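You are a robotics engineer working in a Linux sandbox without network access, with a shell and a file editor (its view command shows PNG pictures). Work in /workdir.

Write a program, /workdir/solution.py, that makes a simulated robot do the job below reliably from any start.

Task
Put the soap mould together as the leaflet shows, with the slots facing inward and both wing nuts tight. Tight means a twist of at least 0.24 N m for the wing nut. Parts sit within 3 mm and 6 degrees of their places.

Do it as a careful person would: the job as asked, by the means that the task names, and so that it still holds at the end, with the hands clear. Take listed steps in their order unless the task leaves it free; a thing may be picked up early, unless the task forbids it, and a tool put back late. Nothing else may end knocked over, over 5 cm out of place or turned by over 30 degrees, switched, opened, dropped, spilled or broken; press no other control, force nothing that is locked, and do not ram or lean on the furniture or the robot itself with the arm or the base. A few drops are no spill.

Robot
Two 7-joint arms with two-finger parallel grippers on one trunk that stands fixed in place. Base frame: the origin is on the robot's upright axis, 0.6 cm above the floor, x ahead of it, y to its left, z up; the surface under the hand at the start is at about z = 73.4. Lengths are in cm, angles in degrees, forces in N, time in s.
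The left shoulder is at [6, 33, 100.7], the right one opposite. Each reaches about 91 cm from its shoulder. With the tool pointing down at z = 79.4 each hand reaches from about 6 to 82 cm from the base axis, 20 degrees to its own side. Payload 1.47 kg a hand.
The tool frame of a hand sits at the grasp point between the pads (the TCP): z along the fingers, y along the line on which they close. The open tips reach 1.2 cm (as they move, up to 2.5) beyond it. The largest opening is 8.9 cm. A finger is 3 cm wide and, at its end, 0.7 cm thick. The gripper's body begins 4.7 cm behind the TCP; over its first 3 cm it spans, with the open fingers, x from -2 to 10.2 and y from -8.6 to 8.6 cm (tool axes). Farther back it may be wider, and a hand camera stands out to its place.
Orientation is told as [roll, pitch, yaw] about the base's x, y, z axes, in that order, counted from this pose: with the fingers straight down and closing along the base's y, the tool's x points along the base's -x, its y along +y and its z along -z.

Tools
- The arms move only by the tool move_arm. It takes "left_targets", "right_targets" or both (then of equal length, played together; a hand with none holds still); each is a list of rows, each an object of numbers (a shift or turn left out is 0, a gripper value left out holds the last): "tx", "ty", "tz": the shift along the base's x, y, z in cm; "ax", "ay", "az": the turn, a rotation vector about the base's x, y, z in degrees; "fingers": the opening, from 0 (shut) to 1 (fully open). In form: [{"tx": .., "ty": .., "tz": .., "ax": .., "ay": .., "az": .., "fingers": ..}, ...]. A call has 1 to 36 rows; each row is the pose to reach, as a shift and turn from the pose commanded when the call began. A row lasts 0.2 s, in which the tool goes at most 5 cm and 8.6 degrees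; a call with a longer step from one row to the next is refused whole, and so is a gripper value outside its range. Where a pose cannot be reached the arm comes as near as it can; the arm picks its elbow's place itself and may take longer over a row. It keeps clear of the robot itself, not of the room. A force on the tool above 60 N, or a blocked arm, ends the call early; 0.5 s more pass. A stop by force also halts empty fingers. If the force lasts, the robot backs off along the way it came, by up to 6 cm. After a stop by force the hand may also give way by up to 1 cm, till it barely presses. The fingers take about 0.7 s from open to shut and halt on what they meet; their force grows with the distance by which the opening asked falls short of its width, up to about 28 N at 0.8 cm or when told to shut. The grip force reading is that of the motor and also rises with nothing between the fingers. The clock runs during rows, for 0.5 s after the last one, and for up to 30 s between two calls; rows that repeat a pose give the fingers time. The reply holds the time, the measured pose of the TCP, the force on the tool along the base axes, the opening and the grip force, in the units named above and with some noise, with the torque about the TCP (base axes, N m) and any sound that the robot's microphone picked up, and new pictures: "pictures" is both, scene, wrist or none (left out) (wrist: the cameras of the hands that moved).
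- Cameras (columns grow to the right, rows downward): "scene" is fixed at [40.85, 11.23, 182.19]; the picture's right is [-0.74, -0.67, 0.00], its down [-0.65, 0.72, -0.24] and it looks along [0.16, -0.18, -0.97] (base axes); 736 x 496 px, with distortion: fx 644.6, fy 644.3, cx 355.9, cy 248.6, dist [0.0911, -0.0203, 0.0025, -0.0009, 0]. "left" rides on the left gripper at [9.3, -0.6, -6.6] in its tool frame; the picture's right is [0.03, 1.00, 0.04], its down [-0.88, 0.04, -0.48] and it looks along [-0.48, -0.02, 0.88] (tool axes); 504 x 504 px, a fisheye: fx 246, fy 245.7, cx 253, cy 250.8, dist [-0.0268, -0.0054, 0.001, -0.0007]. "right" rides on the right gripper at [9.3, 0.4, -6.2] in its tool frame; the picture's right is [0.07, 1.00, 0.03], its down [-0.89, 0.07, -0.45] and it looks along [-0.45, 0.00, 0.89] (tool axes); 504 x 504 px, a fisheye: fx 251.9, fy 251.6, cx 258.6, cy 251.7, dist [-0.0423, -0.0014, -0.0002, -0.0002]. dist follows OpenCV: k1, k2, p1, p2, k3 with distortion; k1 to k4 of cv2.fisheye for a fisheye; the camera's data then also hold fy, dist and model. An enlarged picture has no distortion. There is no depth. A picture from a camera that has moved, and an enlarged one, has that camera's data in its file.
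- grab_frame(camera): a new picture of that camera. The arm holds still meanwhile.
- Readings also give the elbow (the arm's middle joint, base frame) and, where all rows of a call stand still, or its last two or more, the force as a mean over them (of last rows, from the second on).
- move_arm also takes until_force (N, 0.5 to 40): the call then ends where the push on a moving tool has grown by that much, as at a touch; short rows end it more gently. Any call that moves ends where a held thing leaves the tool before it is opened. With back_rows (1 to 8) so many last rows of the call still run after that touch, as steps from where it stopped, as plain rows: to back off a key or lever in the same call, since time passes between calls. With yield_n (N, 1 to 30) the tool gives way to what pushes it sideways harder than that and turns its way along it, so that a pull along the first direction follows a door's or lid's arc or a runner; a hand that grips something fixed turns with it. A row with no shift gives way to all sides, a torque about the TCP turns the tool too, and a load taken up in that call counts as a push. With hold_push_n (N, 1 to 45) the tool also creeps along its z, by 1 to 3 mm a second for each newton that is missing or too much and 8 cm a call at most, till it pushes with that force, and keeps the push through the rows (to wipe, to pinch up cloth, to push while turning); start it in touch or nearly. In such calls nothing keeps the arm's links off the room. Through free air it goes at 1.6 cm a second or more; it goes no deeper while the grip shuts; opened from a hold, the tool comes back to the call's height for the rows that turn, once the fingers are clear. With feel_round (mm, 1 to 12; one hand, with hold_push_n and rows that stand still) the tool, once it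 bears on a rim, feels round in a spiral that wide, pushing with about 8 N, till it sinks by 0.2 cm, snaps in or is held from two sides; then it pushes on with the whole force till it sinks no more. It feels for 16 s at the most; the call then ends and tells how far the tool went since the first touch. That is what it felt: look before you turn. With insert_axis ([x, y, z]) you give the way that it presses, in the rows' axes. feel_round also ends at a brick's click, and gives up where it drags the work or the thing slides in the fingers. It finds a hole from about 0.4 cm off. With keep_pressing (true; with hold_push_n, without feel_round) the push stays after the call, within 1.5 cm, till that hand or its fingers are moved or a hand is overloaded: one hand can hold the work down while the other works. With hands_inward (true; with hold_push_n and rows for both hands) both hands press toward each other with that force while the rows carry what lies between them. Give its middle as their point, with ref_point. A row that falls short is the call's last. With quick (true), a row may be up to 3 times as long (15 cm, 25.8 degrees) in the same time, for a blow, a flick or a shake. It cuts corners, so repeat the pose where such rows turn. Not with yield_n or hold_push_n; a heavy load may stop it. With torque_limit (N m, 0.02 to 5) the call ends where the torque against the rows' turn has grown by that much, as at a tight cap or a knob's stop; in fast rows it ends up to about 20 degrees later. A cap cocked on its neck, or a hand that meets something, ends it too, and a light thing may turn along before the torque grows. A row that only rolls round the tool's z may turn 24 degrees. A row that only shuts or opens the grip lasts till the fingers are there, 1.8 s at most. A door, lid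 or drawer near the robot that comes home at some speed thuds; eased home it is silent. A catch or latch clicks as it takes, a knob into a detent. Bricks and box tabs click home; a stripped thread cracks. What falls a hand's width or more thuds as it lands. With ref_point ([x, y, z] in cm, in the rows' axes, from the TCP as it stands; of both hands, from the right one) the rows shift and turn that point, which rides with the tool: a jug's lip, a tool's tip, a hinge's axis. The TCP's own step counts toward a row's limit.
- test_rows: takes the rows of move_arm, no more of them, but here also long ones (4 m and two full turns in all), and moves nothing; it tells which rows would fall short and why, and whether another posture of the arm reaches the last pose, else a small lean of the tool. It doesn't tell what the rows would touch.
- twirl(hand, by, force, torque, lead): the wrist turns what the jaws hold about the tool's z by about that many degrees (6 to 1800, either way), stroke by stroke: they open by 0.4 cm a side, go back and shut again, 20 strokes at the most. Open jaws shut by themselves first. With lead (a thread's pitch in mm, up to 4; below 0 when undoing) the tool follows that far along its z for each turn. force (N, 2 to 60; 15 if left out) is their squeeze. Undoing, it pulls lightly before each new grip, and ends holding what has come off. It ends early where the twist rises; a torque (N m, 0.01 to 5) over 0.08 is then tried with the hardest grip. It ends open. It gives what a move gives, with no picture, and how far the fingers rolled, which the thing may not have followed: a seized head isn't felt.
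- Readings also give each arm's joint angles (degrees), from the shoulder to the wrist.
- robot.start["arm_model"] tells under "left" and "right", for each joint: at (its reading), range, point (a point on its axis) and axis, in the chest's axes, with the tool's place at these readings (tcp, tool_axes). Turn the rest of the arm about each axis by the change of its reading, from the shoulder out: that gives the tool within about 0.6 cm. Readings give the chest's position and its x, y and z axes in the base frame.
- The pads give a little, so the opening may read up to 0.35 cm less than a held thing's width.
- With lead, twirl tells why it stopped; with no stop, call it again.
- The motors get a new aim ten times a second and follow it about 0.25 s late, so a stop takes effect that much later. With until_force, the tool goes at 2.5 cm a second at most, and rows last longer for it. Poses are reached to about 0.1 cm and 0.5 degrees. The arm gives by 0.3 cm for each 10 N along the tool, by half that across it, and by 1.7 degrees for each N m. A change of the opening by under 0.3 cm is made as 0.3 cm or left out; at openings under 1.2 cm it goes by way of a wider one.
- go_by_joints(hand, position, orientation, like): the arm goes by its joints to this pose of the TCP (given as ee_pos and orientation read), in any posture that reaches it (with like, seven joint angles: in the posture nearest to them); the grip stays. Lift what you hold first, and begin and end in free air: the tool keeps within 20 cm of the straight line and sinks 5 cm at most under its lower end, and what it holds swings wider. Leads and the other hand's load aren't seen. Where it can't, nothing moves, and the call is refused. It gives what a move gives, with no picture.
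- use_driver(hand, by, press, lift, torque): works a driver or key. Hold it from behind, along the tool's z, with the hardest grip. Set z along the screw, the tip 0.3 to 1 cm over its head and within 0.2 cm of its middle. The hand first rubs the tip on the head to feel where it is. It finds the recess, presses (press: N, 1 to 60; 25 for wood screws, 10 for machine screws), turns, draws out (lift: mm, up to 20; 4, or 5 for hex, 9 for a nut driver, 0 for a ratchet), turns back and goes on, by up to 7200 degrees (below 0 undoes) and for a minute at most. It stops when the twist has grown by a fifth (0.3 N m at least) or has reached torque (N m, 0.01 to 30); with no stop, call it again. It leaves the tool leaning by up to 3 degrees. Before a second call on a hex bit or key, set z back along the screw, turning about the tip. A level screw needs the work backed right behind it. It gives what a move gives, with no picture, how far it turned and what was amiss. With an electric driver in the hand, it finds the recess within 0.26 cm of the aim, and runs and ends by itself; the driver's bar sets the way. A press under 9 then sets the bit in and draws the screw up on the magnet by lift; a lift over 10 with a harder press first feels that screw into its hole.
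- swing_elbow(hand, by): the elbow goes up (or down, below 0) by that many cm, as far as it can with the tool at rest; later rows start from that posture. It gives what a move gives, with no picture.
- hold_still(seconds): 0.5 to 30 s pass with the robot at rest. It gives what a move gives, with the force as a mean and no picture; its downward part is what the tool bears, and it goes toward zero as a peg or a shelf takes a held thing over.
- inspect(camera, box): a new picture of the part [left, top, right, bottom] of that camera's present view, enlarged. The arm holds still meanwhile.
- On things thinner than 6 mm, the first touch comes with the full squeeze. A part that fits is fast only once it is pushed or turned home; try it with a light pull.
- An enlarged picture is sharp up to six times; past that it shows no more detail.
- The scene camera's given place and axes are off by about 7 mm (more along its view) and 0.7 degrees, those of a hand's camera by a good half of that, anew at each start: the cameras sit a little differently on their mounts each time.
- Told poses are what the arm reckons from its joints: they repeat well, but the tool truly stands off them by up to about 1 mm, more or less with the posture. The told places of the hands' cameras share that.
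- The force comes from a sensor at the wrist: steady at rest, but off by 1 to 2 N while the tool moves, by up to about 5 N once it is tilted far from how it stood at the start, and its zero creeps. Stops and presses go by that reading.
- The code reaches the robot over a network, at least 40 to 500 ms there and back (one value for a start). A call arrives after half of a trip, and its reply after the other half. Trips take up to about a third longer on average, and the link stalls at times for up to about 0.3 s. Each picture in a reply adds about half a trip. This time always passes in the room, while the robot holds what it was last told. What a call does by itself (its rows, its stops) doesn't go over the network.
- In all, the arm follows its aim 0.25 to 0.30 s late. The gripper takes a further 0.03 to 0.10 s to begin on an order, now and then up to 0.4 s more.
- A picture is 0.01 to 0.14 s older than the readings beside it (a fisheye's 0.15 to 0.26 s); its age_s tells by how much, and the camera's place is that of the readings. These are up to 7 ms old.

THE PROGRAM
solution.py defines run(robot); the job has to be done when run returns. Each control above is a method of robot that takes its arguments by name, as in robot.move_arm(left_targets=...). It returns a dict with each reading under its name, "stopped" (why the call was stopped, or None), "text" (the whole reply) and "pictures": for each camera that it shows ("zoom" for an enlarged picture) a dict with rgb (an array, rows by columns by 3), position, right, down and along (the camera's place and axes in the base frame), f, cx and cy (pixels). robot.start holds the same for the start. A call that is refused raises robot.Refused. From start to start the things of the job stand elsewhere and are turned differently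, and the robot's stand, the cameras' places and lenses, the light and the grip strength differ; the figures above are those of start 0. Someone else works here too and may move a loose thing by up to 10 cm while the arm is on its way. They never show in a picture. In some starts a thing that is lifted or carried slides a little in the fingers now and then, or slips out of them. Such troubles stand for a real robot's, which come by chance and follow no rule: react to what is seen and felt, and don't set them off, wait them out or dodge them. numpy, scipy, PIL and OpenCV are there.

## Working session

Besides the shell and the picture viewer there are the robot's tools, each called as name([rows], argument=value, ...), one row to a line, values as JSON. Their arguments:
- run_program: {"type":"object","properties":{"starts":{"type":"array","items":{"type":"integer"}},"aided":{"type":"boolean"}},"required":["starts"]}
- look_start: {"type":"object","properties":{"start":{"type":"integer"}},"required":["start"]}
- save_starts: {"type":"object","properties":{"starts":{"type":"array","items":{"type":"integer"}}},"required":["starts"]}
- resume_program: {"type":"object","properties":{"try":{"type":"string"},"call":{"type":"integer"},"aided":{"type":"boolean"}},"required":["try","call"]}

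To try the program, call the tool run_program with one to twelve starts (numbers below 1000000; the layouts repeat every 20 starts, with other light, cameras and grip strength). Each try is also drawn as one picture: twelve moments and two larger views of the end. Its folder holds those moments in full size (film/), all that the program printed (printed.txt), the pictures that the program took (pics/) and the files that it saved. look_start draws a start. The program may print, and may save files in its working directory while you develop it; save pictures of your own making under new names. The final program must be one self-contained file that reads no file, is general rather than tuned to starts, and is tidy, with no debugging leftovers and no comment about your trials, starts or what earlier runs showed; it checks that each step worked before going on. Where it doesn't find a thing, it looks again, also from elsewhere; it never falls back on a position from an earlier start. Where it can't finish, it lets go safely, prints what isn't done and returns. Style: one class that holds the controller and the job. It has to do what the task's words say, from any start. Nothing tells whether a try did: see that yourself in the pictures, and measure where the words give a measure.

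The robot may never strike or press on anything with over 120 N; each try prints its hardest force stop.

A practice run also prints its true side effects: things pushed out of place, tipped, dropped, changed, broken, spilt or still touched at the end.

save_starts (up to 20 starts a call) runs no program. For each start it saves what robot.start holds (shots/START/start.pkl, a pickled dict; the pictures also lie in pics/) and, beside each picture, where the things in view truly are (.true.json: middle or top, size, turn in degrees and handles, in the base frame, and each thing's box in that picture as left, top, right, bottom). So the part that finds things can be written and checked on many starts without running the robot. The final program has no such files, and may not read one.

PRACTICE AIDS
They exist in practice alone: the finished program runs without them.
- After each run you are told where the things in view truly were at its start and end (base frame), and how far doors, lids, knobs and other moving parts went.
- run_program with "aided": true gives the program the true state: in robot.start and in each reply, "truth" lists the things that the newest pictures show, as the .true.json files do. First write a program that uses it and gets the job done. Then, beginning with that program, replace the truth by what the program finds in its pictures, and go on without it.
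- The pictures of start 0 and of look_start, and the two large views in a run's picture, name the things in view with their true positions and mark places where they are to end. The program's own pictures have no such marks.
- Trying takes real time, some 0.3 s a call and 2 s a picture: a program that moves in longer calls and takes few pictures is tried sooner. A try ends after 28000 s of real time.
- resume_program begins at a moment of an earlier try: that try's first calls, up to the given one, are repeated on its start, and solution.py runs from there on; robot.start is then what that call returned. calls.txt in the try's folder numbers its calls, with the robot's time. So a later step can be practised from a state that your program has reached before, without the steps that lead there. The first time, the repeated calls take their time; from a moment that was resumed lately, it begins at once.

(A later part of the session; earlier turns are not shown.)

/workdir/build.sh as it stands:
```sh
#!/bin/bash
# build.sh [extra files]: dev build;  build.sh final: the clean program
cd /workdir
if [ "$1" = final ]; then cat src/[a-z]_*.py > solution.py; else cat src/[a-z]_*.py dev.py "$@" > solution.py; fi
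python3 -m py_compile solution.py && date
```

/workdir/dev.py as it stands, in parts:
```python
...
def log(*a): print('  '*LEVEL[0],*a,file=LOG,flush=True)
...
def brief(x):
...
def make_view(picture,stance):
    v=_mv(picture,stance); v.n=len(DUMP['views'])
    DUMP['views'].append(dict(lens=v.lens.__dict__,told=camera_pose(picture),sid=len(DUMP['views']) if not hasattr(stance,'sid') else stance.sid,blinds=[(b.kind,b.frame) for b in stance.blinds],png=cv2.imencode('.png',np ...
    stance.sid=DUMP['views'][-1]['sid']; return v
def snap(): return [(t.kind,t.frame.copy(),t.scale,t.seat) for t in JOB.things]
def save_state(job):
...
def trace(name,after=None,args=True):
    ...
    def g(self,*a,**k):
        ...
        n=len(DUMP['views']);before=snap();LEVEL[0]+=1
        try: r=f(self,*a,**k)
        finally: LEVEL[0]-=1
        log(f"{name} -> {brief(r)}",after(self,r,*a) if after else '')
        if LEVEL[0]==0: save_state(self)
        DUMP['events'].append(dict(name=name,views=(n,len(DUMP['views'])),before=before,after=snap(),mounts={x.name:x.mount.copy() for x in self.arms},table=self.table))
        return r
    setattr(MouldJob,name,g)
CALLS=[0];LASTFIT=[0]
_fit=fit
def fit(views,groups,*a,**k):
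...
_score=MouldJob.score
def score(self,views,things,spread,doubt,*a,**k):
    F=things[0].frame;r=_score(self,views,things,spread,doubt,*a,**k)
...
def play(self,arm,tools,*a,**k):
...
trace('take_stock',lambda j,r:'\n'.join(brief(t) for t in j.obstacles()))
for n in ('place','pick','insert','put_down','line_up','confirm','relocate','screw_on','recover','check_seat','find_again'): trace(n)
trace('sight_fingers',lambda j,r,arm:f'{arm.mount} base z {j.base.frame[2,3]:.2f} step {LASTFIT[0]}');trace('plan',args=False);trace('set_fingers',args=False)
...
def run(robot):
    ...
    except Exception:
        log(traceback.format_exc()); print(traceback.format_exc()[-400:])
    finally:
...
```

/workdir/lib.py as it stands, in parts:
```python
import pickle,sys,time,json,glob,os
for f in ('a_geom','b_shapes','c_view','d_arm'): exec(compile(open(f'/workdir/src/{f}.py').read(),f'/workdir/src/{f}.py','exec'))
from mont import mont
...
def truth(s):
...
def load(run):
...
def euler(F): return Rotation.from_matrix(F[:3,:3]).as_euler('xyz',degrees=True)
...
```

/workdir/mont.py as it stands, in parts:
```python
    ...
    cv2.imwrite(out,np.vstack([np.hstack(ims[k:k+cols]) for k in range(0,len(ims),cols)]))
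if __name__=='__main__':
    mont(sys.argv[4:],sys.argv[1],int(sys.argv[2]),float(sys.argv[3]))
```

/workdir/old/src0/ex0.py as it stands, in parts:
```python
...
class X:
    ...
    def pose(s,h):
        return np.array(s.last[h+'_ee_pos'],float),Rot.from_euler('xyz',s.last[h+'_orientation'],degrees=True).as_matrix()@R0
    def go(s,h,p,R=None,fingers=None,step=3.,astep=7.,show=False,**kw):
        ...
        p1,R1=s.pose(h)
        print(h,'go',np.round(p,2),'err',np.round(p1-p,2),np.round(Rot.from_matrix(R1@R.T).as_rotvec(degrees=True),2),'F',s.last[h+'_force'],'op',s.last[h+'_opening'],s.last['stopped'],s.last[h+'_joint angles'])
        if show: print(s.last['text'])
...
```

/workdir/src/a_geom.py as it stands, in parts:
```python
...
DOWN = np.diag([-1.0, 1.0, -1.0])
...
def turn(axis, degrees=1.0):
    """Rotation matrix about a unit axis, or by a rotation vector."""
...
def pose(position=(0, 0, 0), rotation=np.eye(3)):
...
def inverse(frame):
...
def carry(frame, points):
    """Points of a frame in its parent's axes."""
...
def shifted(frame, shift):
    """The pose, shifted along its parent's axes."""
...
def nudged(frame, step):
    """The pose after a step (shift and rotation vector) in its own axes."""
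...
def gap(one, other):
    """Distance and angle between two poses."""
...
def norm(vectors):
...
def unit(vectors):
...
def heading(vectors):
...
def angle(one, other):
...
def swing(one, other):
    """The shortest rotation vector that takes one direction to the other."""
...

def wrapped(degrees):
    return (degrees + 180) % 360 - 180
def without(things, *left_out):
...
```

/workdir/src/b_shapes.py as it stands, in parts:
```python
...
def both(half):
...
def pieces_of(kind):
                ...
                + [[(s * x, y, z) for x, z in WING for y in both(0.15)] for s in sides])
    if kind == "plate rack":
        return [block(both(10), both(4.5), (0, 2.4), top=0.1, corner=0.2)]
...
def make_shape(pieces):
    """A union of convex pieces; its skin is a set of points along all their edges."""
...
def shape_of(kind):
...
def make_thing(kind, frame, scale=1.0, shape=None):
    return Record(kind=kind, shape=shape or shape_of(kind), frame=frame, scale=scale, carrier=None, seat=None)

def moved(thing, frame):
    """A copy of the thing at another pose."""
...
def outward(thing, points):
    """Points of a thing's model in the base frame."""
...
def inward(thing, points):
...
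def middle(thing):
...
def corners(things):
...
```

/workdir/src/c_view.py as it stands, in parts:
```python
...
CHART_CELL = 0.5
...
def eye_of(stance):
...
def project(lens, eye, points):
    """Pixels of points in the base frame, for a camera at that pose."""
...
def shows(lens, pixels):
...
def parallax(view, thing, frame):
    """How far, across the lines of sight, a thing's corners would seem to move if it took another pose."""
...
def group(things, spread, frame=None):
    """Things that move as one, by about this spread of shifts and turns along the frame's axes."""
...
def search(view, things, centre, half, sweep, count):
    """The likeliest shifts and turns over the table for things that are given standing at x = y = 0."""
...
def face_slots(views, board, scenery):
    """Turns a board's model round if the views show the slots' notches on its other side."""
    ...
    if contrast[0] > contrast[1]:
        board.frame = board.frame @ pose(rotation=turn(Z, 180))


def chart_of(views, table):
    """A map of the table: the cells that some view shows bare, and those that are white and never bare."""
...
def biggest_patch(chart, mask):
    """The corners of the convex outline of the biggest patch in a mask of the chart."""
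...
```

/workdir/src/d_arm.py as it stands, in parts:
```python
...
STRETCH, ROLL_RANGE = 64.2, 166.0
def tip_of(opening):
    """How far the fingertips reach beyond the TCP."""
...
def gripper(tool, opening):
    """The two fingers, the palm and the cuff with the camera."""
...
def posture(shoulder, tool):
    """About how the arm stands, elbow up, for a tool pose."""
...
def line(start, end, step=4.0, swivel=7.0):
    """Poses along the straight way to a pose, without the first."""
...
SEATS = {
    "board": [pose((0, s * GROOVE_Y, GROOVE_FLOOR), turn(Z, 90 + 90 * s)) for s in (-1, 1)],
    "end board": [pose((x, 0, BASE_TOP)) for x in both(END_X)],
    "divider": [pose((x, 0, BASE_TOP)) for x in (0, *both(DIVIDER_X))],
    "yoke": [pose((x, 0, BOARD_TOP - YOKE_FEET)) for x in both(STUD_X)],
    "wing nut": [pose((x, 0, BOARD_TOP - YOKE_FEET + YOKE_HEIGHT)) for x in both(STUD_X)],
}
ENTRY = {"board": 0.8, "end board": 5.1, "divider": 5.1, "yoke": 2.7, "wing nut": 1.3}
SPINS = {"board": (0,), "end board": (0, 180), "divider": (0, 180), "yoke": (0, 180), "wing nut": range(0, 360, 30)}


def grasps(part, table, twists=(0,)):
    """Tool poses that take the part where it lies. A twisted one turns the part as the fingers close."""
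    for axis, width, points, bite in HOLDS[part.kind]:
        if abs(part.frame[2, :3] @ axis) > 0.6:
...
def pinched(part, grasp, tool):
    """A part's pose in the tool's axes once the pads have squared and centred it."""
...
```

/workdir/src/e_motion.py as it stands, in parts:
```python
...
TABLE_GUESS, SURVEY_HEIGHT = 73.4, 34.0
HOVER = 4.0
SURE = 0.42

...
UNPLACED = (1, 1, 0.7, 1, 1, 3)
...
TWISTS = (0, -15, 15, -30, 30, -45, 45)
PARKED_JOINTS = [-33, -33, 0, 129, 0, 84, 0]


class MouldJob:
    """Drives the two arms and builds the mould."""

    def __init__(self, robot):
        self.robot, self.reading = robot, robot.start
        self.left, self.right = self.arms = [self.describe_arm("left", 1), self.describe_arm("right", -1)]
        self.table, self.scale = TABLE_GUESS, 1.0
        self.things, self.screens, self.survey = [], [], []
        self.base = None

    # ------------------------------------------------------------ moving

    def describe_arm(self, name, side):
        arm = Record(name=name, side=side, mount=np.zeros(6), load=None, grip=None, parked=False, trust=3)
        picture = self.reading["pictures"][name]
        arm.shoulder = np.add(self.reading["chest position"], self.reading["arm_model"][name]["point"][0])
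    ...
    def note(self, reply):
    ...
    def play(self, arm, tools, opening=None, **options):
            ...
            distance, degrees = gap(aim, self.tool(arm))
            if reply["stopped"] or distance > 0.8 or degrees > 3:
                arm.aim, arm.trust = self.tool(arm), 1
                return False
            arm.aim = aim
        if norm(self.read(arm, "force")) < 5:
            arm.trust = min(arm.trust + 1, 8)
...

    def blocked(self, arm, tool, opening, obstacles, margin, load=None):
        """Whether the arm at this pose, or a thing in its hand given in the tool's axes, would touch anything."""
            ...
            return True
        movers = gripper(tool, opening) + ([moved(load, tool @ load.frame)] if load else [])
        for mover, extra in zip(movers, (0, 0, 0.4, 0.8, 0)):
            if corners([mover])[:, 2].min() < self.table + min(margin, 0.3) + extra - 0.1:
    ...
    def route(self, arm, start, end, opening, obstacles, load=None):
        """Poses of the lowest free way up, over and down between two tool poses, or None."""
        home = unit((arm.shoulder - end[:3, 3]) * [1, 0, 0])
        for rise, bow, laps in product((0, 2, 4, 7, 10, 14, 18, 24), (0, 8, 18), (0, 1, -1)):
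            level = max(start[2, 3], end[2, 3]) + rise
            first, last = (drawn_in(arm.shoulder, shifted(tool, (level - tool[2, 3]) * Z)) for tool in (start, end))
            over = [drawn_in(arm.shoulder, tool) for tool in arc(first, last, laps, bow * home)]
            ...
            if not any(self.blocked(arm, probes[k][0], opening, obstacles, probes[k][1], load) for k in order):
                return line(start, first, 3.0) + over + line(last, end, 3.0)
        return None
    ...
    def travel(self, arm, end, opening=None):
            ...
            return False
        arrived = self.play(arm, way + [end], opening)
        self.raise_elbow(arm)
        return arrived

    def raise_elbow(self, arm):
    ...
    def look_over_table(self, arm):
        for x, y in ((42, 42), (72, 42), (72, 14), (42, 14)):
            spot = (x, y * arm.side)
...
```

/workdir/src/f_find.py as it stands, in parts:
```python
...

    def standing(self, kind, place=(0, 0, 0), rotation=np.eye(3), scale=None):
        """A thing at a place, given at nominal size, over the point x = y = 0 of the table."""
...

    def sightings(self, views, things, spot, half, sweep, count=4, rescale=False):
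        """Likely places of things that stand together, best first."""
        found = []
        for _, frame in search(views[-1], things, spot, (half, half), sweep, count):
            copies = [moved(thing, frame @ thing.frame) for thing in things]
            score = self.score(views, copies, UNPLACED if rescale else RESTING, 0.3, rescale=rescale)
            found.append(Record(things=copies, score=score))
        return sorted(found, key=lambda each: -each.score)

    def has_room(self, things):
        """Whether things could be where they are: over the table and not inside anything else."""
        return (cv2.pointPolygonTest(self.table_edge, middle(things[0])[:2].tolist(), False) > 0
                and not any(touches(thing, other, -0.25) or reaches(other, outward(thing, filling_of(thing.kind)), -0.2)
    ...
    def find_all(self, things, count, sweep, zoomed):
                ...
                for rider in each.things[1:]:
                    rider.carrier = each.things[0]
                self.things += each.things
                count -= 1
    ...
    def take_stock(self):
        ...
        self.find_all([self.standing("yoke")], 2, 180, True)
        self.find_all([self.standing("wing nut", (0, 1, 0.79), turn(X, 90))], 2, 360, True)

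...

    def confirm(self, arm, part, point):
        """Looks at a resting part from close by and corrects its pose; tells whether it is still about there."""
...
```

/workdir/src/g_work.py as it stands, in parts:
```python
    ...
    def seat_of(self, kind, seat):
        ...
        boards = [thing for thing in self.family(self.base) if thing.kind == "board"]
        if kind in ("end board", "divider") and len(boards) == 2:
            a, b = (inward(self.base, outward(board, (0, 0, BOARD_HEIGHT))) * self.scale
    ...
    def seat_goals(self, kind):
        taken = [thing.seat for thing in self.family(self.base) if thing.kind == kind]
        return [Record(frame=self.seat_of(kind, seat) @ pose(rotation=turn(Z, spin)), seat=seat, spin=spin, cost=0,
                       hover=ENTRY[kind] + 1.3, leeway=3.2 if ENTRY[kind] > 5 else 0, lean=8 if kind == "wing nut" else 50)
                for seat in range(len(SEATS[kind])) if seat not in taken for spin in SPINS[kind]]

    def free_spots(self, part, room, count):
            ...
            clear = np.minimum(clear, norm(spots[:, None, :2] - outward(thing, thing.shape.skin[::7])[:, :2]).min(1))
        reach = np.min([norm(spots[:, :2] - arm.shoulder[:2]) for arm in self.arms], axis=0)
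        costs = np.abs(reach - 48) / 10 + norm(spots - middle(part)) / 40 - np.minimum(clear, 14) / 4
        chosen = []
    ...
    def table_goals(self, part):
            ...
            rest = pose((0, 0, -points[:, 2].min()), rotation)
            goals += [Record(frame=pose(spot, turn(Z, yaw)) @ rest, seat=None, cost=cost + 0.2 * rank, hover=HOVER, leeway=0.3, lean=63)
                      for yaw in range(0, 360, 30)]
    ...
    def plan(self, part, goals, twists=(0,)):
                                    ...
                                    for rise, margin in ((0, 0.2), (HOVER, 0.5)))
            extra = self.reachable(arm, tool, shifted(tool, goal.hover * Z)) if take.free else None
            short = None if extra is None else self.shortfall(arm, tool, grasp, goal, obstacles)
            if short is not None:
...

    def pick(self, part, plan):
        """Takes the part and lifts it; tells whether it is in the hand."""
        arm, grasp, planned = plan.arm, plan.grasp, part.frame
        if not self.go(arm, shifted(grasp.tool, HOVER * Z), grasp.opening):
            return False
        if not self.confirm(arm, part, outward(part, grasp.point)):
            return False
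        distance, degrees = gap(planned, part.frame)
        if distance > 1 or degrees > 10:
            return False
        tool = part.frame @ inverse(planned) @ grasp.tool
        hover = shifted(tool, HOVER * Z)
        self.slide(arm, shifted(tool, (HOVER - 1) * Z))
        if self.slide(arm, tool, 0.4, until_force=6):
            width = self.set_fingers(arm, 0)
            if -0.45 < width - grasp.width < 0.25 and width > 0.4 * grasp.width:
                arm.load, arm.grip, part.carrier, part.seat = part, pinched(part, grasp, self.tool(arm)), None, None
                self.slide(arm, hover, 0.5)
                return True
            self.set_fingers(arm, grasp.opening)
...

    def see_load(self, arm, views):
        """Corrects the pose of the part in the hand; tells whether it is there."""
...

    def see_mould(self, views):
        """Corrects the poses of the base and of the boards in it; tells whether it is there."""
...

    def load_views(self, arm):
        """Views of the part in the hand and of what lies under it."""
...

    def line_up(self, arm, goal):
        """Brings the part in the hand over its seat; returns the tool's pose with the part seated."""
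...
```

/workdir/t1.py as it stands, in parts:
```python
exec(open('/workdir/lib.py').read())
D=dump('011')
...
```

View /workdir/v/a.png

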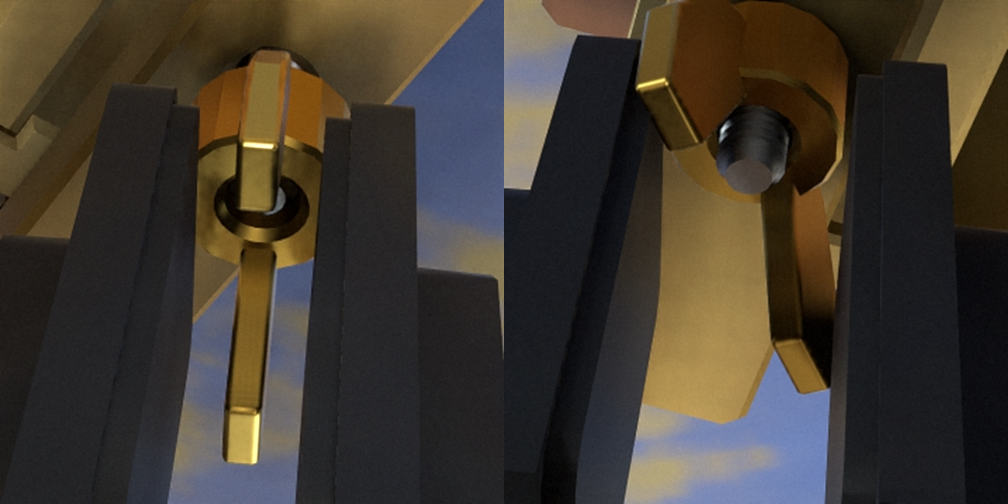

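```bash
cd /workdir && python3 - <<'E'
def edit(p,*pairs):
    s=open(p).read()
    for a,b in pairs:
        assert s.count(a)==1,(p,a,s.count(a))
        s=s.replace(a,b)
    open(p,'w').write(s)
def cut(p,a,b,new):
    s=open(p).read();i=s.index(a);j=s.index(b,i) if b else len(s)
    open(p,'w').write(s[:i]+new+s[j:])
open('ed.py','w').write('''def edit(p,*pairs):
    p='/workdir/src/'+p+'.py' if '.' not in p else p
    s=open(p).read()
    for a,b in pairs:
        assert s.count(a)==1,(p,a,s.count(a))
        s=s.replace(a,b)
    open(p,'w').write(s)
def cut(p,a,b,new):
    p='/workdir/src/'+p+'.py' if '.' not in p else p
    s=open(p).read();i=s.index(a);j=s.index(b,i) if b else len(s)
    open(p,'w').write(s[:i]+new+s[j:])
''')
E
python3 - <<'E'
import sys;sys.path.insert(0,'/workdir')
from ed import *
edit('b_shapes',("    return Record(kind=kind, shape=shape or shape_of(kind), frame=frame, scale=scale, carrier=None, seat=None)",
'''    """A thing; if a rack or the base carries it, home is its pose in that carrier's axes."""
    return Record(kind=kind, shape=shape or shape_of(kind), frame=frame, scale=scale, carrier=None, home=None, seat=None)'''))
edit('a_geom',('''def wrapped(degrees):''','''def footprint(frame):
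    """The pose's place and turn as seen from above."""
    return pose((*frame[:2, 3], 0), turn(Z, heading(frame[:3, 0])))


def wrapped(degrees):'''))
edit('d_arm',('''

def grasps(''','''
# The ways in which a loose part can rest on the table, with the turn after which it looks the same.
RESTS = {
    "board": [(np.eye(3), 180)],
    "end board": [(np.eye(3), 180)],
    "divider": [(np.eye(3), 180)],
    "yoke": [(np.eye(3), 180)],
    "wing nut": [(turn(X, 90), 360), (np.eye(3), 180)],
}


def grasps('''))
edit('e_motion',("HOVER = 4.0\n","HOVER, CARRY_HEIGHT = 4.0, 12.0\n"),
("PARKED_JOINTS = [-33, -33, 0, 129, 0, 84, 0]\n","""PARKED_JOINTS = [-33, -33, 0, 129, 0, 84, 0]
SURVEY_SPOTS = ((42, 42), (72, 42), (72, 14), (42, 14))

# A nut is turned by the flats of its wings, with the fingertips so high over its foot. Twists are in N m.
FORK_HEIGHT, FORK_OPENING, CLEAR_OF_WINGS, PITCH = 1.42, 1.0, 4.8, 0.1
SEATED_TWIST, FINAL_TWIST = 0.08, 0.35

# A step that went wrong but can be tried again.
Mishap = InterruptedError


def expect(condition, trouble):
    if not condition:
        raise Mishap(trouble)
"""),
('''            if reply["stopped"] or distance > 0.8 or degrees > 3:
                arm.aim, arm.trust = self.tool(arm), 1
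                return False
            arm.aim = aim
''','''            arrived = not reply["stopped"] and distance < 0.8 and degrees < 3
            arm.aim, arm.trust = (aim, arm.trust) if arrived else (self.tool(arm), 1)
            if arm.load and self.opening(arm) < 0.4 * arm.width:
                arm.load = None
                raise Mishap("it slipped out of the fingers")
            if not arrived:
                return False
'''),
("load=None, grip=None, parked","load=None, grip=None, width=0, parked"),
('''        """Poses of the lowest free way up, over and down between two tool poses, or None."""
        home = unit((arm.shoulder - end[:3, 3]) * [1, 0, 0])
        for rise, bow, laps in product((0, 2, 4, 7, 10, 14, 18, 24), (0, 8, 18), (0, 1, -1)):
            level = max(start[2, 3], end[2, 3]) + rise
''','''        """Poses of a free way between two tool poses, or None: one list up and over all the parts, and one down."""
        home = unit((arm.shoulder - end[:3, 3]) * [1, 0, 0])
        lowest = max(tool[2, 3] + max(0, self.table + CARRY_HEIGHT - corners(self.movers(tool, opening, load))[:, 2].min())
                     for tool in (start, end))
        for rise, bow, laps in product((0, 2, 5, 9, 14, 20), (0, 8, 18), (0, 1, -1)):
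            level = lowest + rise
'''),
("return line(start, first, 3.0) + over + line(last, end, 3.0)","return line(start, first, 3.0) + over, line(last, end, 0.5)"),
('''        movers = gripper(tool, opening) + ([moved(load, tool @ load.frame)] if load else [])
        for mover, extra in zip(movers, (0, 0, 0.4, 0.8, 0)):''','''        for mover, extra in zip(self.movers(tool, opening, load), (0, 0, 0.4, 0.8, 0)):'''),
('''    def blocked(self''','''    def movers(self, tool, opening, load):
        return gripper(tool, opening) + ([moved(load, tool @ load.frame)] if load else [])

    def blocked(self'''),
('''        arrived = self.play(arm, way + [end], opening)
        self.raise_elbow(arm)
        return arrived
''','''        over, down = way
        arrived = self.play(arm, over + over[-1:], opening)
        self.raise_elbow(arm)
        return arrived and (gap(over[-1], end)[0] < 0.01 or self.play(arm, down, until_force=8))
'''))
edit('f_find',("        for x, y in ((42, 42), (72, 42), (72, 14), (42, 14)):","")) if 0 else None
edit('e_motion',("for x, y in ((42, 42), (72, 42), (72, 14), (42, 14)):","for x, y in SURVEY_SPOTS:"))
cut('f_find','    def standing(','    def score(','''    def standing(self, kind, place=(0, 0, 0), scale=None):
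        """A thing at a place, given at nominal size, over the point x = y = 0 of the table."""
        scale = scale or self.scale
        return make_thing(kind, pose(np.multiply(place, scale) + self.table * Z), scale)

    def lying(self, kind, rotation):
        """A thing that rests, turned like this, on that point of the table."""
        points = shape_of(kind).corners @ rotation.T
        thing = self.standing(kind, -np.r_[(points.min(0) + points.max(0))[:2] / 2, points[:, 2].min()])
        return moved(thing, thing.frame @ pose(rotation=rotation))

''')
edit('f_find',("                    rider.carrier = each.things[0]\n","                    rider.carrier, rider.home = each.things[0], inverse(each.things[0].frame) @ rider.frame\n"),
('self.standing("wing nut", (0, 1, 0.79), turn(X, 90))','self.lying("wing nut", turn(X, 90))'))
edit('c_view',('''        board.frame = board.frame @ pose(rotation=turn(Z, 180))
''','''        board.frame = board.frame @ pose(rotation=turn(Z, 180))
        if board.carrier:
            board.home = board.home @ pose(rotation=turn(Z, 180))
'''))
cut('f_find','    def confirm(',None,'''    def level(self, things):
        """Sets the first thing's model flat on the table and the others at their homes, undoing a close look's bias."""
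        first = things[0]
        axes, centre = np.r_[first.frame[:3, :3].T, -first.frame[:3, :3].T], middle(first)
        first.frame = pose(centre, turn(swing(axes[axes[:, 2].argmax()], Z))) @ pose(-centre) @ first.frame
        first.frame = shifted(first.frame, (self.table - corners([first])[:, 2].min()) * Z)
        for rider in things[1:]:
            rider.frame = first.frame @ rider.home

    def recognise(self, views, things, spot, half):
        """Moves things that rest together to where the views show them, round a spot; tells whether they do."""
        known, first = self.things, things[0]
        self.things = without(known, *things)
        self.level(things)
        stayed = [moved(thing, thing.frame) for thing in things]
        found = [Record(things=stayed, score=self.score(views, stayed, STEADY if things[1:] else RESTING, 0.4) + 0.03)]
        if first.kind in RESTS:
            for rotation, sweep in RESTS[first.kind]:
                found += self.sightings(views, [self.lying(first.kind, rotation)], spot, half, sweep, 3)
        else:
            back = pose(rotation=turn(Z, -90)) @ pose((*-first.frame[:2, 3], 0))
            found += self.sightings(views, [moved(thing, back @ thing.frame) for thing in things], spot, half, 180, 2)
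        found.sort(key=lambda each: -each.score)
        best = next((each for each in found if each.score > SURE and (each.things is stayed or self.has_room(each.things))), None)
        self.things = known
        for thing, copy in zip(things, best.things if best else []):
            thing.frame = copy.frame
        return best is not None

    def find_again(self, thing):
        """Looks for a thing that is not where it was: first round there, then all over the table."""
        things = self.family(thing.carrier or thing)
        was = middle(things[0])[:2]
        spots = sorted(((x, y * side) for x, y in SURVEY_SPOTS for side in (-1, 1)), key=lambda spot: norm(spot - was))
        for spot, roll in [(was, 0), (was, 70)] + [(spot, 0) for spot in spots]:
            arm = min(self.arms, key=lambda arm: (arm.load is None, norm(arm.shoulder[:2] - spot)))
            if self.go(arm, self.overlook(arm, spot, 28, roll, -15)):
                if self.recognise(self.look(arm, None, self.square(spot, 17)), things, spot, 17):
                    return
        raise RuntimeError(f"the {thing.kind} is not in sight")

    def confirm(self, arm, part, point):
        """Looks at a resting part from close by and corrects its pose; tells whether it is there."""
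        views, things = self.look(arm, None, self.near(part, point, 7)), self.family(part.carrier or part)
        if not self.recognise(views, things, middle(things[0]), 11):
            return False
        if part.kind == "board":
            face_slots(views, part, self.obstacles())
        return part.carrier is None or self.score(views, [part], SLOTTED, 0.1) > SURE
''')
cut('f_find','    def sightings(','    def has_room(','''    def sightings(self, views, things, spot, half, sweep, count=4, rescale=False):
        """Likely places of things that stand together, best first; the last view that shows enough is searched."""
        area = self.square(spot, 0.5 * (half + things[0].shape.radius))
        wide = [view for view in views if shows(view.lens, project(view.lens, eye_of(view.stance), area)).all()]
        found = []
        for _, frame in search((views[:1] + wide)[-1], things, spot, (half, half), sweep, count):
            copies = [moved(thing, frame @ thing.frame) for thing in things]
            score = self.score(views, copies, UNPLACED if rescale else RESTING, 0.3, rescale=rescale)
            found.append(Record(things=copies, score=score))
        return sorted(found, key=lambda each: -each.score)

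''')
edit('g_work',
('''        return [Record(frame=self.seat_of(kind, seat) @ pose(rotation=turn(Z, spin)), seat=seat, spin=spin, cost=0,
                       hover=ENTRY[kind] + 1.3, leeway=3.2 if ENTRY[kind] > 5 else 0, lean=8 if kind == "wing nut" else 50)
''','''        lean, sweep = (8, 180) if kind == "wing nut" else (50, 0)
        return [Record(frame=self.seat_of(kind, seat) @ pose(rotation=turn(Z, spin)), seat=seat, spin=spin, cost=0,
                       hover=ENTRY[kind] + 1.3, leeway=3.2 if kind in PLATES else 0, lean=lean, sweep=sweep)
'''),
("leeway=0.3, lean=63)","leeway=0.3, lean=63, sweep=0)"),
('if kind in ("end board", "divider") and','if kind in PLATES and'),
('''        reach = np.min([norm(spots[:, :2] - arm.shoulder[:2]) for arm in self.arms], axis=0)
        costs = np.abs(reach - 48) / 10 + norm''','''        reach = np.min([np.abs(norm(spots[:, :2] - arm.shoulder[:2]) - 50) / 10
                        + max(0, norm(goal.frame[:2, 3] - arm.shoulder[:2]) - 62) / 2
                        for arm in self.arms for goal in self.seat_goals(part.kind)], axis=0)
        costs = reach + norm'''),
('''            extra = self.reachable(arm, tool, shifted(tool, goal.hover * Z)) if take.free else None
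''','''            rolled = [tool @ pose(rotation=turn(Z, each)) for each in range(0, goal.sweep + 1, 20)]
            extra = self.reachable(arm, shifted(tool, goal.hover * Z), *rolled) if take.free else None
'''))
edit('d_arm',('ENTRY = {','PLATES = ("end board", "divider")\nENTRY = {'))
cut('g_work','    def pick(','    def see_load(','''    def pick(self, part, plan):
        """Takes the part and lifts it."""
        arm, grasp, planned = plan.arm, plan.grasp, part.frame
        expect(self.go(arm, shifted(grasp.tool, HOVER * Z), grasp.opening), "the hand did not get to it")
        expect(self.confirm(arm, part, outward(part, grasp.point)), "it is not where it was")
        distance, degrees = gap(planned, part.frame)
        expect(distance < 0.8 and degrees < 10, "it has moved")
        tool = part.frame @ inverse(planned) @ grasp.tool
        self.slide(arm, shifted(tool, (HOVER - 1) * Z))
        width = self.set_fingers(arm, 0) if self.slide(arm, tool, 0.4, until_force=6) else 0
        if max(0.4 * grasp.width, grasp.width - 0.45) < width < grasp.width + 0.25:
            arm.load, arm.grip, arm.width = part, pinched(part, grasp, self.tool(arm)), grasp.width
            part.carrier = part.seat = None
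        else:
            self.set_fingers(arm, grasp.opening)
        self.slide(arm, shifted(tool, HOVER * Z), 0.5)
        expect(arm.load, "the fingers missed it")

''')
cut('g_work','    def see_mould(','    def load_views(','''    def see_mould(self, views, closely):
        """Corrects the pose of the base and, if closely, those of its boards; tells whether it is there."""
        family = self.family(self.base)
        seen = self.recognise(views, family, middle(self.base), 11)
        if seen and closely:
            boards = [group([thing], SLOTTED, thing.frame) for thing in family if thing.kind == "board"]
            fit(views, boards, self.obstacles(), 0.08)
        return seen

''')
cut('g_work','    def line_up(',None,'''    def seated_tool(self, arm, goal):
        """The tool's pose when the part in the hand is on its seat."""
        return self.seat_of(arm.load.kind, goal.seat) @ pose(rotation=turn(Z, goal.spin)) @ inverse(arm.grip)

    def line_up(self, arm, goal):
        """Brings the part in the hand right over its seat, by sight."""
        part = arm.load
        for _ in range(6):
            hover = shifted(self.seated_tool(arm, goal), goal.hover * self.base.frame[:3, 2])
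            distance, degrees = gap(hover, self.tool(arm))
            self.slide(arm, hover) if distance < 1.2 and degrees < 4 else self.go(arm, hover)
            views = self.load_views(arm)
            expect(self.see_load(arm, views), "it sits badly in the fingers")
            if not self.see_mould(views, part.kind in PLATES):
                self.find_again(self.base)
                continue
            foot = part.shape.box[::2]
            off = inward(moved(part, self.seated_tool(arm, goal) @ arm.grip), outward(part, foot)) - foot
            if np.abs(off[:, :2]).max() < 0.25:
                return
        raise Mishap("it does not line up with its seat")

    def height_over(self, arm, tool):
        return (self.tool(arm)[:3, 3] - tool[:3, 3]) @ self.base.frame[:3, 2]

    def lower(self, arm, tool, entry, short, force=5):
        """Lowers the hand to so far short of a tool pose, or till something bears it; slowly at the entry and the end."""
        heights = [self.height_over(arm, tool)]
        while heights[-1] > short:
            gently = abs(heights[-1] - entry - 0.1) < 0.55 or heights[-1] < short + 0.7
            heights.append(max(short, heights[-1] - (0.1 if gently else 0.35)))
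        self.play(arm, [shifted(tool, height * self.base.frame[:3, 2]) for height in heights + [short]], until_force=force)
        return self.height_over(arm, tool)

    def let_go(self, arm, play=0.7):
        part, arm.load = arm.load, None
        self.set_fingers(arm, arm.width + play)
        self.slide(arm, shifted(arm.aim, HOVER * Z), 1.0)
        return part

    def insert(self, plan):
        """Carries the part in the hand to its seat and lowers it in."""
        arm, goal, part = plan.arm, plan.goal, plan.arm.load
        entry = ENTRY[part.kind] * self.scale
        for attempt in range(5):
            self.line_up(arm, goal)
            tool = self.seated_tool(arm, goal)
            short = self.shortfall(arm, tool, plan.grasp, goal, self.obstacles(part)) or -0.1
            enough = max(short, 0) + DEEP_ENOUGH[part.kind]
            height = self.lower(arm, tool, entry, short)
            if height > entry - 0.25 and attempt:
                self.play(arm, [arm.aim] * 3, hold_push_n=5, feel_round=5)
                arm.aim, height = self.tool(arm), self.height_over(arm, tool)
                tool = shifted(arm.aim, -height * Z)
            if enough < height < entry - 0.25:
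                height = self.lower(arm, tool, entry, short, 10)
            if height < enough:
                part.carrier, part.seat = self.base, goal.seat
                part.home = inverse(self.base.frame) @ self.seated_tool(arm, goal) @ arm.grip
                return
            self.slide(arm, shifted(tool, goal.hover * Z), 1.0)
        raise Mishap("it does not go into its seat")

    def put_down(self, plan):
        """Stands the part in the hand on the table."""
        arm = plan.arm
        tool = plan.goal.frame @ inverse(arm.grip)
        expect(self.go(arm, shifted(tool, HOVER * Z)), "there is no way to put it down")
        self.lower(arm, tool, 0, 0)
        part = self.let_go(arm, 1.7)
        part.frame = shifted(footprint(part.frame), self.table * Z)

    def check_seat(self, arm, part):
        """Looks whether a part that was let go sits where it belongs."""
        views = self.look(arm, None, self.near(part, carry(self.tool(arm), (0, 0, 6)), 9))
        self.see_mould(views, False)
        copy = moved(part, part.frame)
        self.things = without(self.things, part)
        score = self.score(views, [copy], (0.1, 0.1, 0.3, 2, 2, 2), 0.15)
        self.things.append(part)
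        return score, parallax(views[0], copy, part.frame), inward(part, copy.frame[:3, 3])

    # ------------------------------------------------------------ the nuts

    def wrist(self, arm):
        return self.read(arm, "joint angles")[6]

    def twist(self, arm):
        """The torque with which the work resists a clockwise roll."""
        return -self.read(arm, "torque") @ self.tool(arm)[:3, 2]

    def fork(self, arm, nut, back):
        """Opens the fingers, rolls back and sets them loosely either side of the nut's wings."""
        self.set_fingers(arm, CLEAR_OF_WINGS)
        self.roll(arm, -back)
        tool = pose(carry(nut.frame, (0, 0, FORK_HEIGHT * self.scale + tip_of(FORK_OPENING))), arm.aim[:3, :3])
        if gap(tool, arm.aim)[0] > 0.12:
            self.slide(arm, tool)
        expect(self.set_fingers(arm, FORK_OPENING) < FORK_OPENING + 0.6, "the fingers missed its wings")

    def run_down(self, arm, nut):
        """Starts the nut in the hand on its thread and spins it down till it bears on the yoke."""
        self.roll(arm, min(179, 150 - self.wrist(arm)), hold_push_n=3, torque_limit=0.15)
        arm.load = None
        self.set_fingers(arm, CLEAR_OF_WINGS)
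        arm.aim, arm.trust = self.settle(arm), 1
        lowest = (self.base.frame @ nut.home)[2, 3]
        for stroke in range(24):
            self.fork(arm, nut, 179.9 if stroke else 90)
            start = self.wrist(arm)
            self.roll(arm, min(179.9, 100 - start), torque_limit=SEATED_TWIST)
            sunk = min(PITCH * (self.wrist(arm) - start) / 360, max(0, nut.frame[2, 3] - lowest))
            nut.frame = nudged(nut.frame, np.array([0, 0, -sunk, 0, 0, start - self.wrist(arm)]))
            if "torque" in (self.reading["stopped"] or ""):
                return
        raise Mishap("it does not run down its thread")

    def tighten(self, arm, nut):
        """Grips the wings and turns in small steps, pressing the mould onto the table, till the twist is reached."""
        self.fork(arm, nut, 179.9 if self.wrist(arm) > 40 else 10)
        self.settle(arm)
        zero, twist = self.twist(arm), 0
        self.set_fingers(arm, 0)
        start = self.wrist(arm)
        while twist < FINAL_TWIST and self.wrist(arm) < start + 110:
            step = pose(rotation=turn(Z, np.clip((FINAL_TWIST - twist) / 0.016, 1.5, 6)))
            self.play(arm, [arm.aim @ step] + [arm.aim @ step @ step] * 3, hold_push_n=8, torque_limit=0.5)
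            twist = self.twist(arm) - zero
            log('twist', round(twist, 3), self.wrist(arm), self.opening(arm), self.read(arm, 'force'), self.tool(arm)[2, 3] - nut.frame[2, 3])
        nut.home = pose(nut.home[:3, 3], turn(Z, heading(self.tool(arm)[:3, 0] @ self.base.frame[:3, :3])))
        self.set_fingers(arm, 2)
        arm.aim, arm.trust = self.tool(arm), 1
        self.slide(arm, shifted(arm.aim, HOVER * Z), 1.0)
        expect(twist >= FINAL_TWIST, "it does not come tight")

    # ------------------------------------------------------------ the whole job

    def choose(self, kind):
        """A loose part and a plan for it: onto a seat, or else to a place on the table from which that can be done."""
        loose = sorted((part for part in self.parts(kind) if part.seat is None), key=lambda part: middle(part)[0])
        for direct, part in product((True, False), loose):
            plan = self.plan(part, self.seat_goals(kind)) if direct else self.plan(part, self.table_goals(part), TWISTS)
            if plan:
                return part, plan
        raise RuntimeError(f"no {kind} can be taken")

    def place(self, kind):
        """Gets one more part of this kind onto a seat."""
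        for _ in range(8):
            part, plan = self.choose(kind)
            try:
                self.pick(part, plan)
                if plan.goal.seat is None:
                    self.put_down(plan)
                    continue
                self.insert(plan)
                if kind == "wing nut":
                    self.run_down(plan.arm, part)
                    self.tighten(plan.arm, part)
                else:
                    self.let_go(plan.arm)
                self.check_seat(plan.arm, part)
                return
            except Mishap as mishap:
                print(f"{kind}: {mishap}")
                if plan.arm.load or part.seat is not None:
                    break
                self.find_again(part)
        raise RuntimeError(f"a {kind} could not be fitted")

    def run(self):
        self.take_stock()
        for kind in SEATS:
            while self.seat_goals(kind):
                self.place(kind)
        for arm in self.arms:
            if not arm.parked:
                self.park(arm)
''')
edit('d_arm',('SPINS = {','DEEP_ENOUGH = {"board": 0.3, "end board": 0.8, "divider": 0.8, "yoke": 0.5, "wing nut": 0.85}\nSPINS = {'))
edit('/workdir/dev.py',("'relocate','screw_on',","'run_down','tighten','recognise',"),
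("""        try: r=f(self,*a,**k)
        finally: LEVEL[0]-=1
        log(f"{name} -> {brief(r)}",after(self,r,*a) if after else '')
        if LEVEL[0]==0: save_state(self)
        DUMP['events'].append(dict(name=name,views=(n,len(DUMP['views'])),before=before,after=snap(),mounts={x.name:x.mount.copy() for x in self.arms},table=self.table))
""","""        try: r=f(self,*a,**k)
        except Mishap as e:
            log('MISHAP',e); raise
        finally:
            LEVEL[0]-=1
            DUMP['events'].append(dict(name=name,views=(n,len(DUMP['views'])),before=before,after=snap(),mounts={x.name:x.mount.copy() for x in self.arms},table=self.table))
        if r is not None or after or not args: log(f"{name} -> {brief(r)}",after(self,r,*a) if after else '')
        if LEVEL[0]==0: save_state(self)
"""),
("png=cv2.imencode('.png',np.asarray(picture['rgb'])[...,::-1])[1]","png=cv2.imencode('.jpg',np.asarray(picture['rgb'])[...,::-1],[cv2.IMWRITE_JPEG_QUALITY,97,cv2.IMWRITE_JPEG_SAMPLING_FACTOR,cv2.IMWRITE_JPEG_SAMPLING_FACTOR_444])[1]"),
("print(traceback.format_exc()[-400:])","print(traceback.format_exc()[-120:])"))
E
./build.sh; ls -la runs/014_start0/dump.pkl runs/014_start0/state_103.pkl; df -h /workdir | tail -1
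```

```text
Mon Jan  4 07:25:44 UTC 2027
-rw-r--r-- 1 agent agent 33618846 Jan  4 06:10 runs/014_start0/dump.pkl
-rw-r--r-- 1 agent agent   496990 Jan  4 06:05 runs/014_start0/state_103.pkl
/dev/vda        252G  1.7G   80G   3% /
```

```bash
cd /workdir && cat > mock.py <<'E'
# offline stand-in: perfect arm, no vision; checks planning and control flow
exec(open('/workdir/lib.py').read())
def log(*a): pass
class Mock:
    class Refused(Exception): pass
    def __init__(s,n):
        s.start=pickle.load(open(f'/workdir/shots/{n}/start.pkl','rb')); s.r={k:v for k,v in s.start.items() if k!='pictures'}; s.t=0;s.calls=0;s.tw=0;s.spun=0
    def put(s,h,F):
        s.r[h+'_ee_pos']=F[:3,3].tolist(); s.r[h+'_orientation']=euler(F@pose(rotation=DOWN)).tolist()
        a=getattr(s.job,h); s.r[h+'_joint angles']=[0,0,0,0,0,0,-posture(a.shoulder,F).roll]
    def out(s,stop=None): s.calls+=1; return {**s.r,'stopped':stop,'t':s.t,'text':''}
    def move_arm(s,left_targets=None,right_targets=None,**o):
        h='left' if left_targets else 'right'; rows=left_targets or right_targets; a=getattr(s.job,h); F0=s.job.tool(a);prev=F0;assert len(rows)<=36
        j0=s.r[h+'_joint angles'][6];stop=None
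        for r in rows:
            g=lambda *k:np.array([r.get(x,0) for x in k])
            F=pose(F0[:3,3]+g('tx','ty','tz'),turn(g('ax','ay','az'))@F0[:3,:3]);d,an=gap(prev,F)
            assert d<=5 and (an<=8.6 or (an<=24 and d<1e-3)),(d,an);prev=F;s.t+=0.2
            st=posture(a.shoulder,F); assert st.stretch<STRETCH+0.8 and abs(st.roll)<175 or s.calls<5,(st.stretch,st.roll)
            if 'fingers' in r: s.r[h+'_opening']=max(r['fingers']*8.87,s.width if r['fingers']==0 else 0)
        s.put(h,F); dj=s.r[h+'_joint angles'][6]-j0
        if o.get('torque_limit')==SEATED_TWIST:
            s.spun+=dj
            if s.spun>1700: stop='torque';s.spun=0;s.tw=0
        if o.get('torque_limit')==0.5: s.tw+=dj*.006
        s.r[h+'_torque']=[0,0,s.tw]
        return s.out(stop)
    def hold_still(s,seconds): return s.out()
    def swing_elbow(s,**k): return s.out()
KIND={'mould base':'base','slotted board':'board','end board':'end board','wooden yoke':'yoke','white divider':'divider','wing nut':'wing nut','divider rack':'plate rack','board rack':'board rack'}
def make_job(n,seed=None):
    m=Mock(n);j=m.job=MouldJob(m);T=truth(n);tb=[t for t in T if t['name']=='mould base'][0]
    j.table,j.scale=tb['foot_top_z'][0],tb['size'][0]/33;rng=np.random.default_rng(seed)
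    at=lambda t:pose((*t['centre'][:2],0),turn(Z,t['yaw']))
    def add(F,ts):
        ts=[moved(t,F@t.frame) for t in ts]
        for r in ts[1:]:
            if r.kind=='board' and rng.random()<.5: r.frame=r.frame@pose(rotation=turn(Z,180))
            r.carrier,r.home=ts[0],inverse(ts[0].frame)@r.frame
        j.things+=ts
    leaf=None
    for t in T:
        k=KIND.get(t['name'])
        if k=='board rack': add(at(t),[j.standing(k)]+[j.standing('board',(0,y,.8)) for y in both(2.8)]);rack=t
        elif k=='plate rack': add(at(t),[j.standing(k)]+[j.standing('end board',(x,0,.6)) for x in both(8)]+[j.standing('divider',(x,0,.6)) for x in(-4,0,4)])
        elif k in('base','yoke'): add(at(t),[j.standing(k)])
        elif k=='wing nut': add(at(t)@pose(rotation=turn(Z,0 if seed is None else 180*rng.integers(2))),[j.lying(k,turn(X,90))])
        elif t['name']=='leaflet': leaf=t
    if leaf:
        yaw=wrapped(leaf['yaw']+90); yaw=wrapped(yaw+180) if abs(yaw)>90 else yaw
        wedge=[(x,y,z) for x,z in((-.3,0),(.42*29.5,29.5),(22,0)) for y in both(leaf['size'][0]/2+1)]
        j.screens=[make_thing('leaflet',pose((*leaf['centre'][:2],j.table),turn(Z,yaw))@pose((-leaf['size'][1]/2,0,0)),shape=make_shape([wedge]))]
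    j.base=j.parts('base')[0]
    xs,ys=np.arange(10,108,CHART_CELL),np.arange(-70,70,CHART_CELL)
    j.chart=Record(xs=xs,ys=ys,bare=((xs>26)[:,None]&(xs<80)[:,None]&(abs(ys)<55)[None]).astype(np.uint8))
    j.table_edge=biggest_patch(j.chart,((xs>24)[:,None]&(abs(ys)<58)[None]).astype(np.uint8)).astype(np.float32)
    for a in j.arms: m.put(a.name,j.parking(a)); j.note(m.out()); a.aim=j.tool(a); a.parked=True
    m.calls=5
    j.look=lambda *a:[];j.confirm=lambda *a:True;j.see_load=lambda *a:True;j.see_mould=lambda *a:True;j.check_seat=lambda *a:True;j.take_stock=lambda:None;j.review=lambda:None
    def fa(t): raise RuntimeError('mishap')
    j.find_again=fa
    j.plans=[];pick=j.pick
    def p(part,plan): m.width=plan.grasp.width; j.plans.append((part.kind,plan)); return pick(part,plan)
    j.pick=p
    return j
def lean(F): return angle(F[:3,2],-Z)
def story(j): return ' '.join(f"{k[0]}{p.arm.name[0].upper()}{'' if p.goal.seat is not None else '>'}{lean(p.grasp.tool):.0f}"+(f"/{lean(p.tool):.0f}" if p.goal.seat is None else '') for k,p in j.plans)
if __name__=='__main__':
  for n in map(int,sys.argv[1:]):
    j=make_job(n);t0=time.time();err=''
    try: j.run()
    except Exception as e:
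        import traceback;err=repr(e)+' '+' '.join(f.name for f in traceback.extract_tb(e.__traceback__)[2:])
    print(n,len(j.things),len(j.screens),story(j),f'cpu {time.time()-t0:.0f} calls {j.robot.calls}',err,flush=True)
E
(python3 mock.py 0 1 2 3 4 5 6 7 8 9 > v/m1.txt 2>&1 &); timeout 550 python3 mock.py 10 11 12 13 14 15 16 17 18 19 > v/m2.txt 2>&1; sleep 5; cat v/m1.txt v/m2.txt
```

```text
0 14 0 bR10 bR10 eL0 eL0 dL0 dL0 dL0 yR>0/0 yR>0/0 yR>0/0 yR>0/0 yR>0/0 yR>0/0 yR>0/0 yR>0/0 cpu 12 calls 175 RuntimeError('a yoke could not be fitted') place
1 14 0 bR0 bR10 eL0 eL10 dL0 dL0 dL10 yR>0/0 yR>0/0 yR>0/0 yR>0/0 yR>0/0 yR>0/0 yR>0/0 yR>0/0 cpu 11 calls 176 RuntimeError('a yoke could not be fitted') place
2 14 0 bL0 bL0 eL0 eL0 dL0 dL0 dL0 yR>0/0 yR>0/0 yR>0/0 yR>0/0 yR>0/0 yR>0/0 yR>0/0 yR>0/0 cpu 11 calls 174 RuntimeError('a yoke could not be fitted') place
3 8 0 bR10 bR10 cpu 0 calls 29 RuntimeError('no end board can be taken') place choose
4 14 0 bR0 bR0 eL0 eL0 dL0 dL0 dL0 yR>10/10 yR>0/0 yR>0/0 yR>0/0 yR>0/0 yR>0/0 yR>0/0 yR>0/0 cpu 10 calls 175 RuntimeError('a yoke could not be fitted') place
5 11 0  cpu 0 calls 5 RuntimeError('no board can be taken') place choose
6 14 0 bR0 bR10 eL0 eL0 dL0 dL0 dL0 yR>0/0 yR>0/0 yR>0/0 yR>0/0 yR>0/0 yR>0/0 yR>0/0 yR>0/0 cpu 12 calls 176 RuntimeError('a yoke could not be fitted') place
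7 14 1 bL0 bL0 eL0 eL0 dL0 dL0 dL0 yR>10/10 yR>10/10 yR>10/10 yR>10/10 yR>10/10 yR>10/10 yR>10/10 yR>10/10 cpu 10 calls 175 RuntimeError('a yoke could not be fitted') place
8 8 0 bR10 bR10 cpu 0 calls 28 RuntimeError('no end board can be taken') place choose
9 14 1 bR0 bL0 eL0 eL0 dL0 dL0 dL0 yR>10/10 yR>10/10 yR>10/10 yR>10/10 yR>10/10 yR>10/10 yR>10/10 yR>10/10 cpu 13 calls 175 RuntimeError('a yoke could not be fitted') place
10 14 0 bL0 bL0 eL0 eL0 dL0 dL0 dL0 yR>0/0 yR>0/0 yR>0/0 yR>0/0 yR>0/0 yR>0/0 yR>0/0 yR>0/0 cpu 9 calls 173 RuntimeError('a yoke could not be fitted') place
11 14 1 bR0 bR0 eL0 eL0 dL0 dL0 dL0 yR>10/10 yR>0/0 yR>0/0 yR>0/0 yR>0/0 yR>0/0 yR>0/0 yR>0/0 cpu 12 calls 175 RuntimeError('a yoke could not be fitted') place
12 14 0 bR0 bR0 eL0 eL0 dL0 dL0 dL0 yR>0/0 yR>0/0 yR>0/0 yR>0/0 yR>0/0 yR>0/0 yR>0/0 yR>0/0 cpu 13 calls 175 RuntimeError('a yoke could not be fitted') place
13 14 0 bL0 bL0 eL0 eL0 dL0 dL0 dL0 yR>0/0 yR>0/0 yR>0/0 yR>0/0 yR>0/0 yR>0/0 yR>0/0 yR>0/0 cpu 7 calls 174 RuntimeError('a yoke could not be fitted') place
14 5 0  cpu 0 calls 5 RuntimeError('no board can be taken') place choose
15 11 0  cpu 0 calls 5 RuntimeError('no board can be taken') place choose
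16 14 1 bR0 bR0 eL0 eL0 dL0 dL0 dL0 yR>10/10 yR>0/0 yR>0/0 yR>0/0 yR>0/0 yR>0/0 yR>0/0 yR>0/0 cpu 13 calls 176 RuntimeError('a yoke could not be fitted') place
17 14 0 bR0 bR0 eL10 eL0 dL10 dL10 dL10 yR>10/10 yR>10/10 yL>0/0 yL>0/0 yL>0/0 yL>0/0 yL>0/0 yL>0/0 cpu 11 calls 177 RuntimeError('a yoke could not be fitted') place
18 14 0 bL0 bL10 eL0 eL0 dL0 dL0 dL0 yR>0/0 yR>0/0 yR>0/0 yR>0/0 yR>0/0 yR>0/0 yR>0/0 yR>0/0 cpu 13 calls 174 RuntimeError('a yoke could not be fitted') place
19 11 0  cpu 0 calls 5 RuntimeError('no board can be taken') place choose
```

save_starts(starts=[20,23,25,28,33,34,35,39,40,53,54,55])

```text
shots/20: start.pkl, pics/000_scene.true.json, pics/000_right.true.json, pics/000_left.true.json
shots/23: start.pkl, pics/000_scene.true.json, pics/000_right.true.json, pics/000_left.true.json
shots/25: start.pkl, pics/000_scene.true.json, pics/000_right.true.json, pics/000_left.true.json
shots/28: start.pkl, pics/000_scene.true.json, pics/000_right.true.json, pics/000_left.true.json
shots/33: start.pkl, pics/000_scene.true.json, pics/000_right.true.json, pics/000_left.true.json
shots/34: start.pkl, pics/000_scene.true.json, pics/000_right.true.json, pics/000_left.true.json
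shots/35: start.pkl, pics/000_scene.true.json, pics/000_right.true.json, pics/000_left.true.json
shots/39: start.pkl, pics/000_scene.true.json, pics/000_right.true.json, pics/000_left.true.json
shots/40: start.pkl, pics/000_scene.true.json, pics/000_right.true.json, pics/000_left.true.json
shots/53: start.pkl, pics/000_scene.true.json, pics/000_right.true.json, pics/000_left.true.json
shots/54: start.pkl, pics/000_scene.true.json, pics/000_right.true.json, pics/000_left.true.json
shots/55: start.pkl, pics/000_scene.true.json, pics/000_right.true.json, pics/000_left.true.json
```

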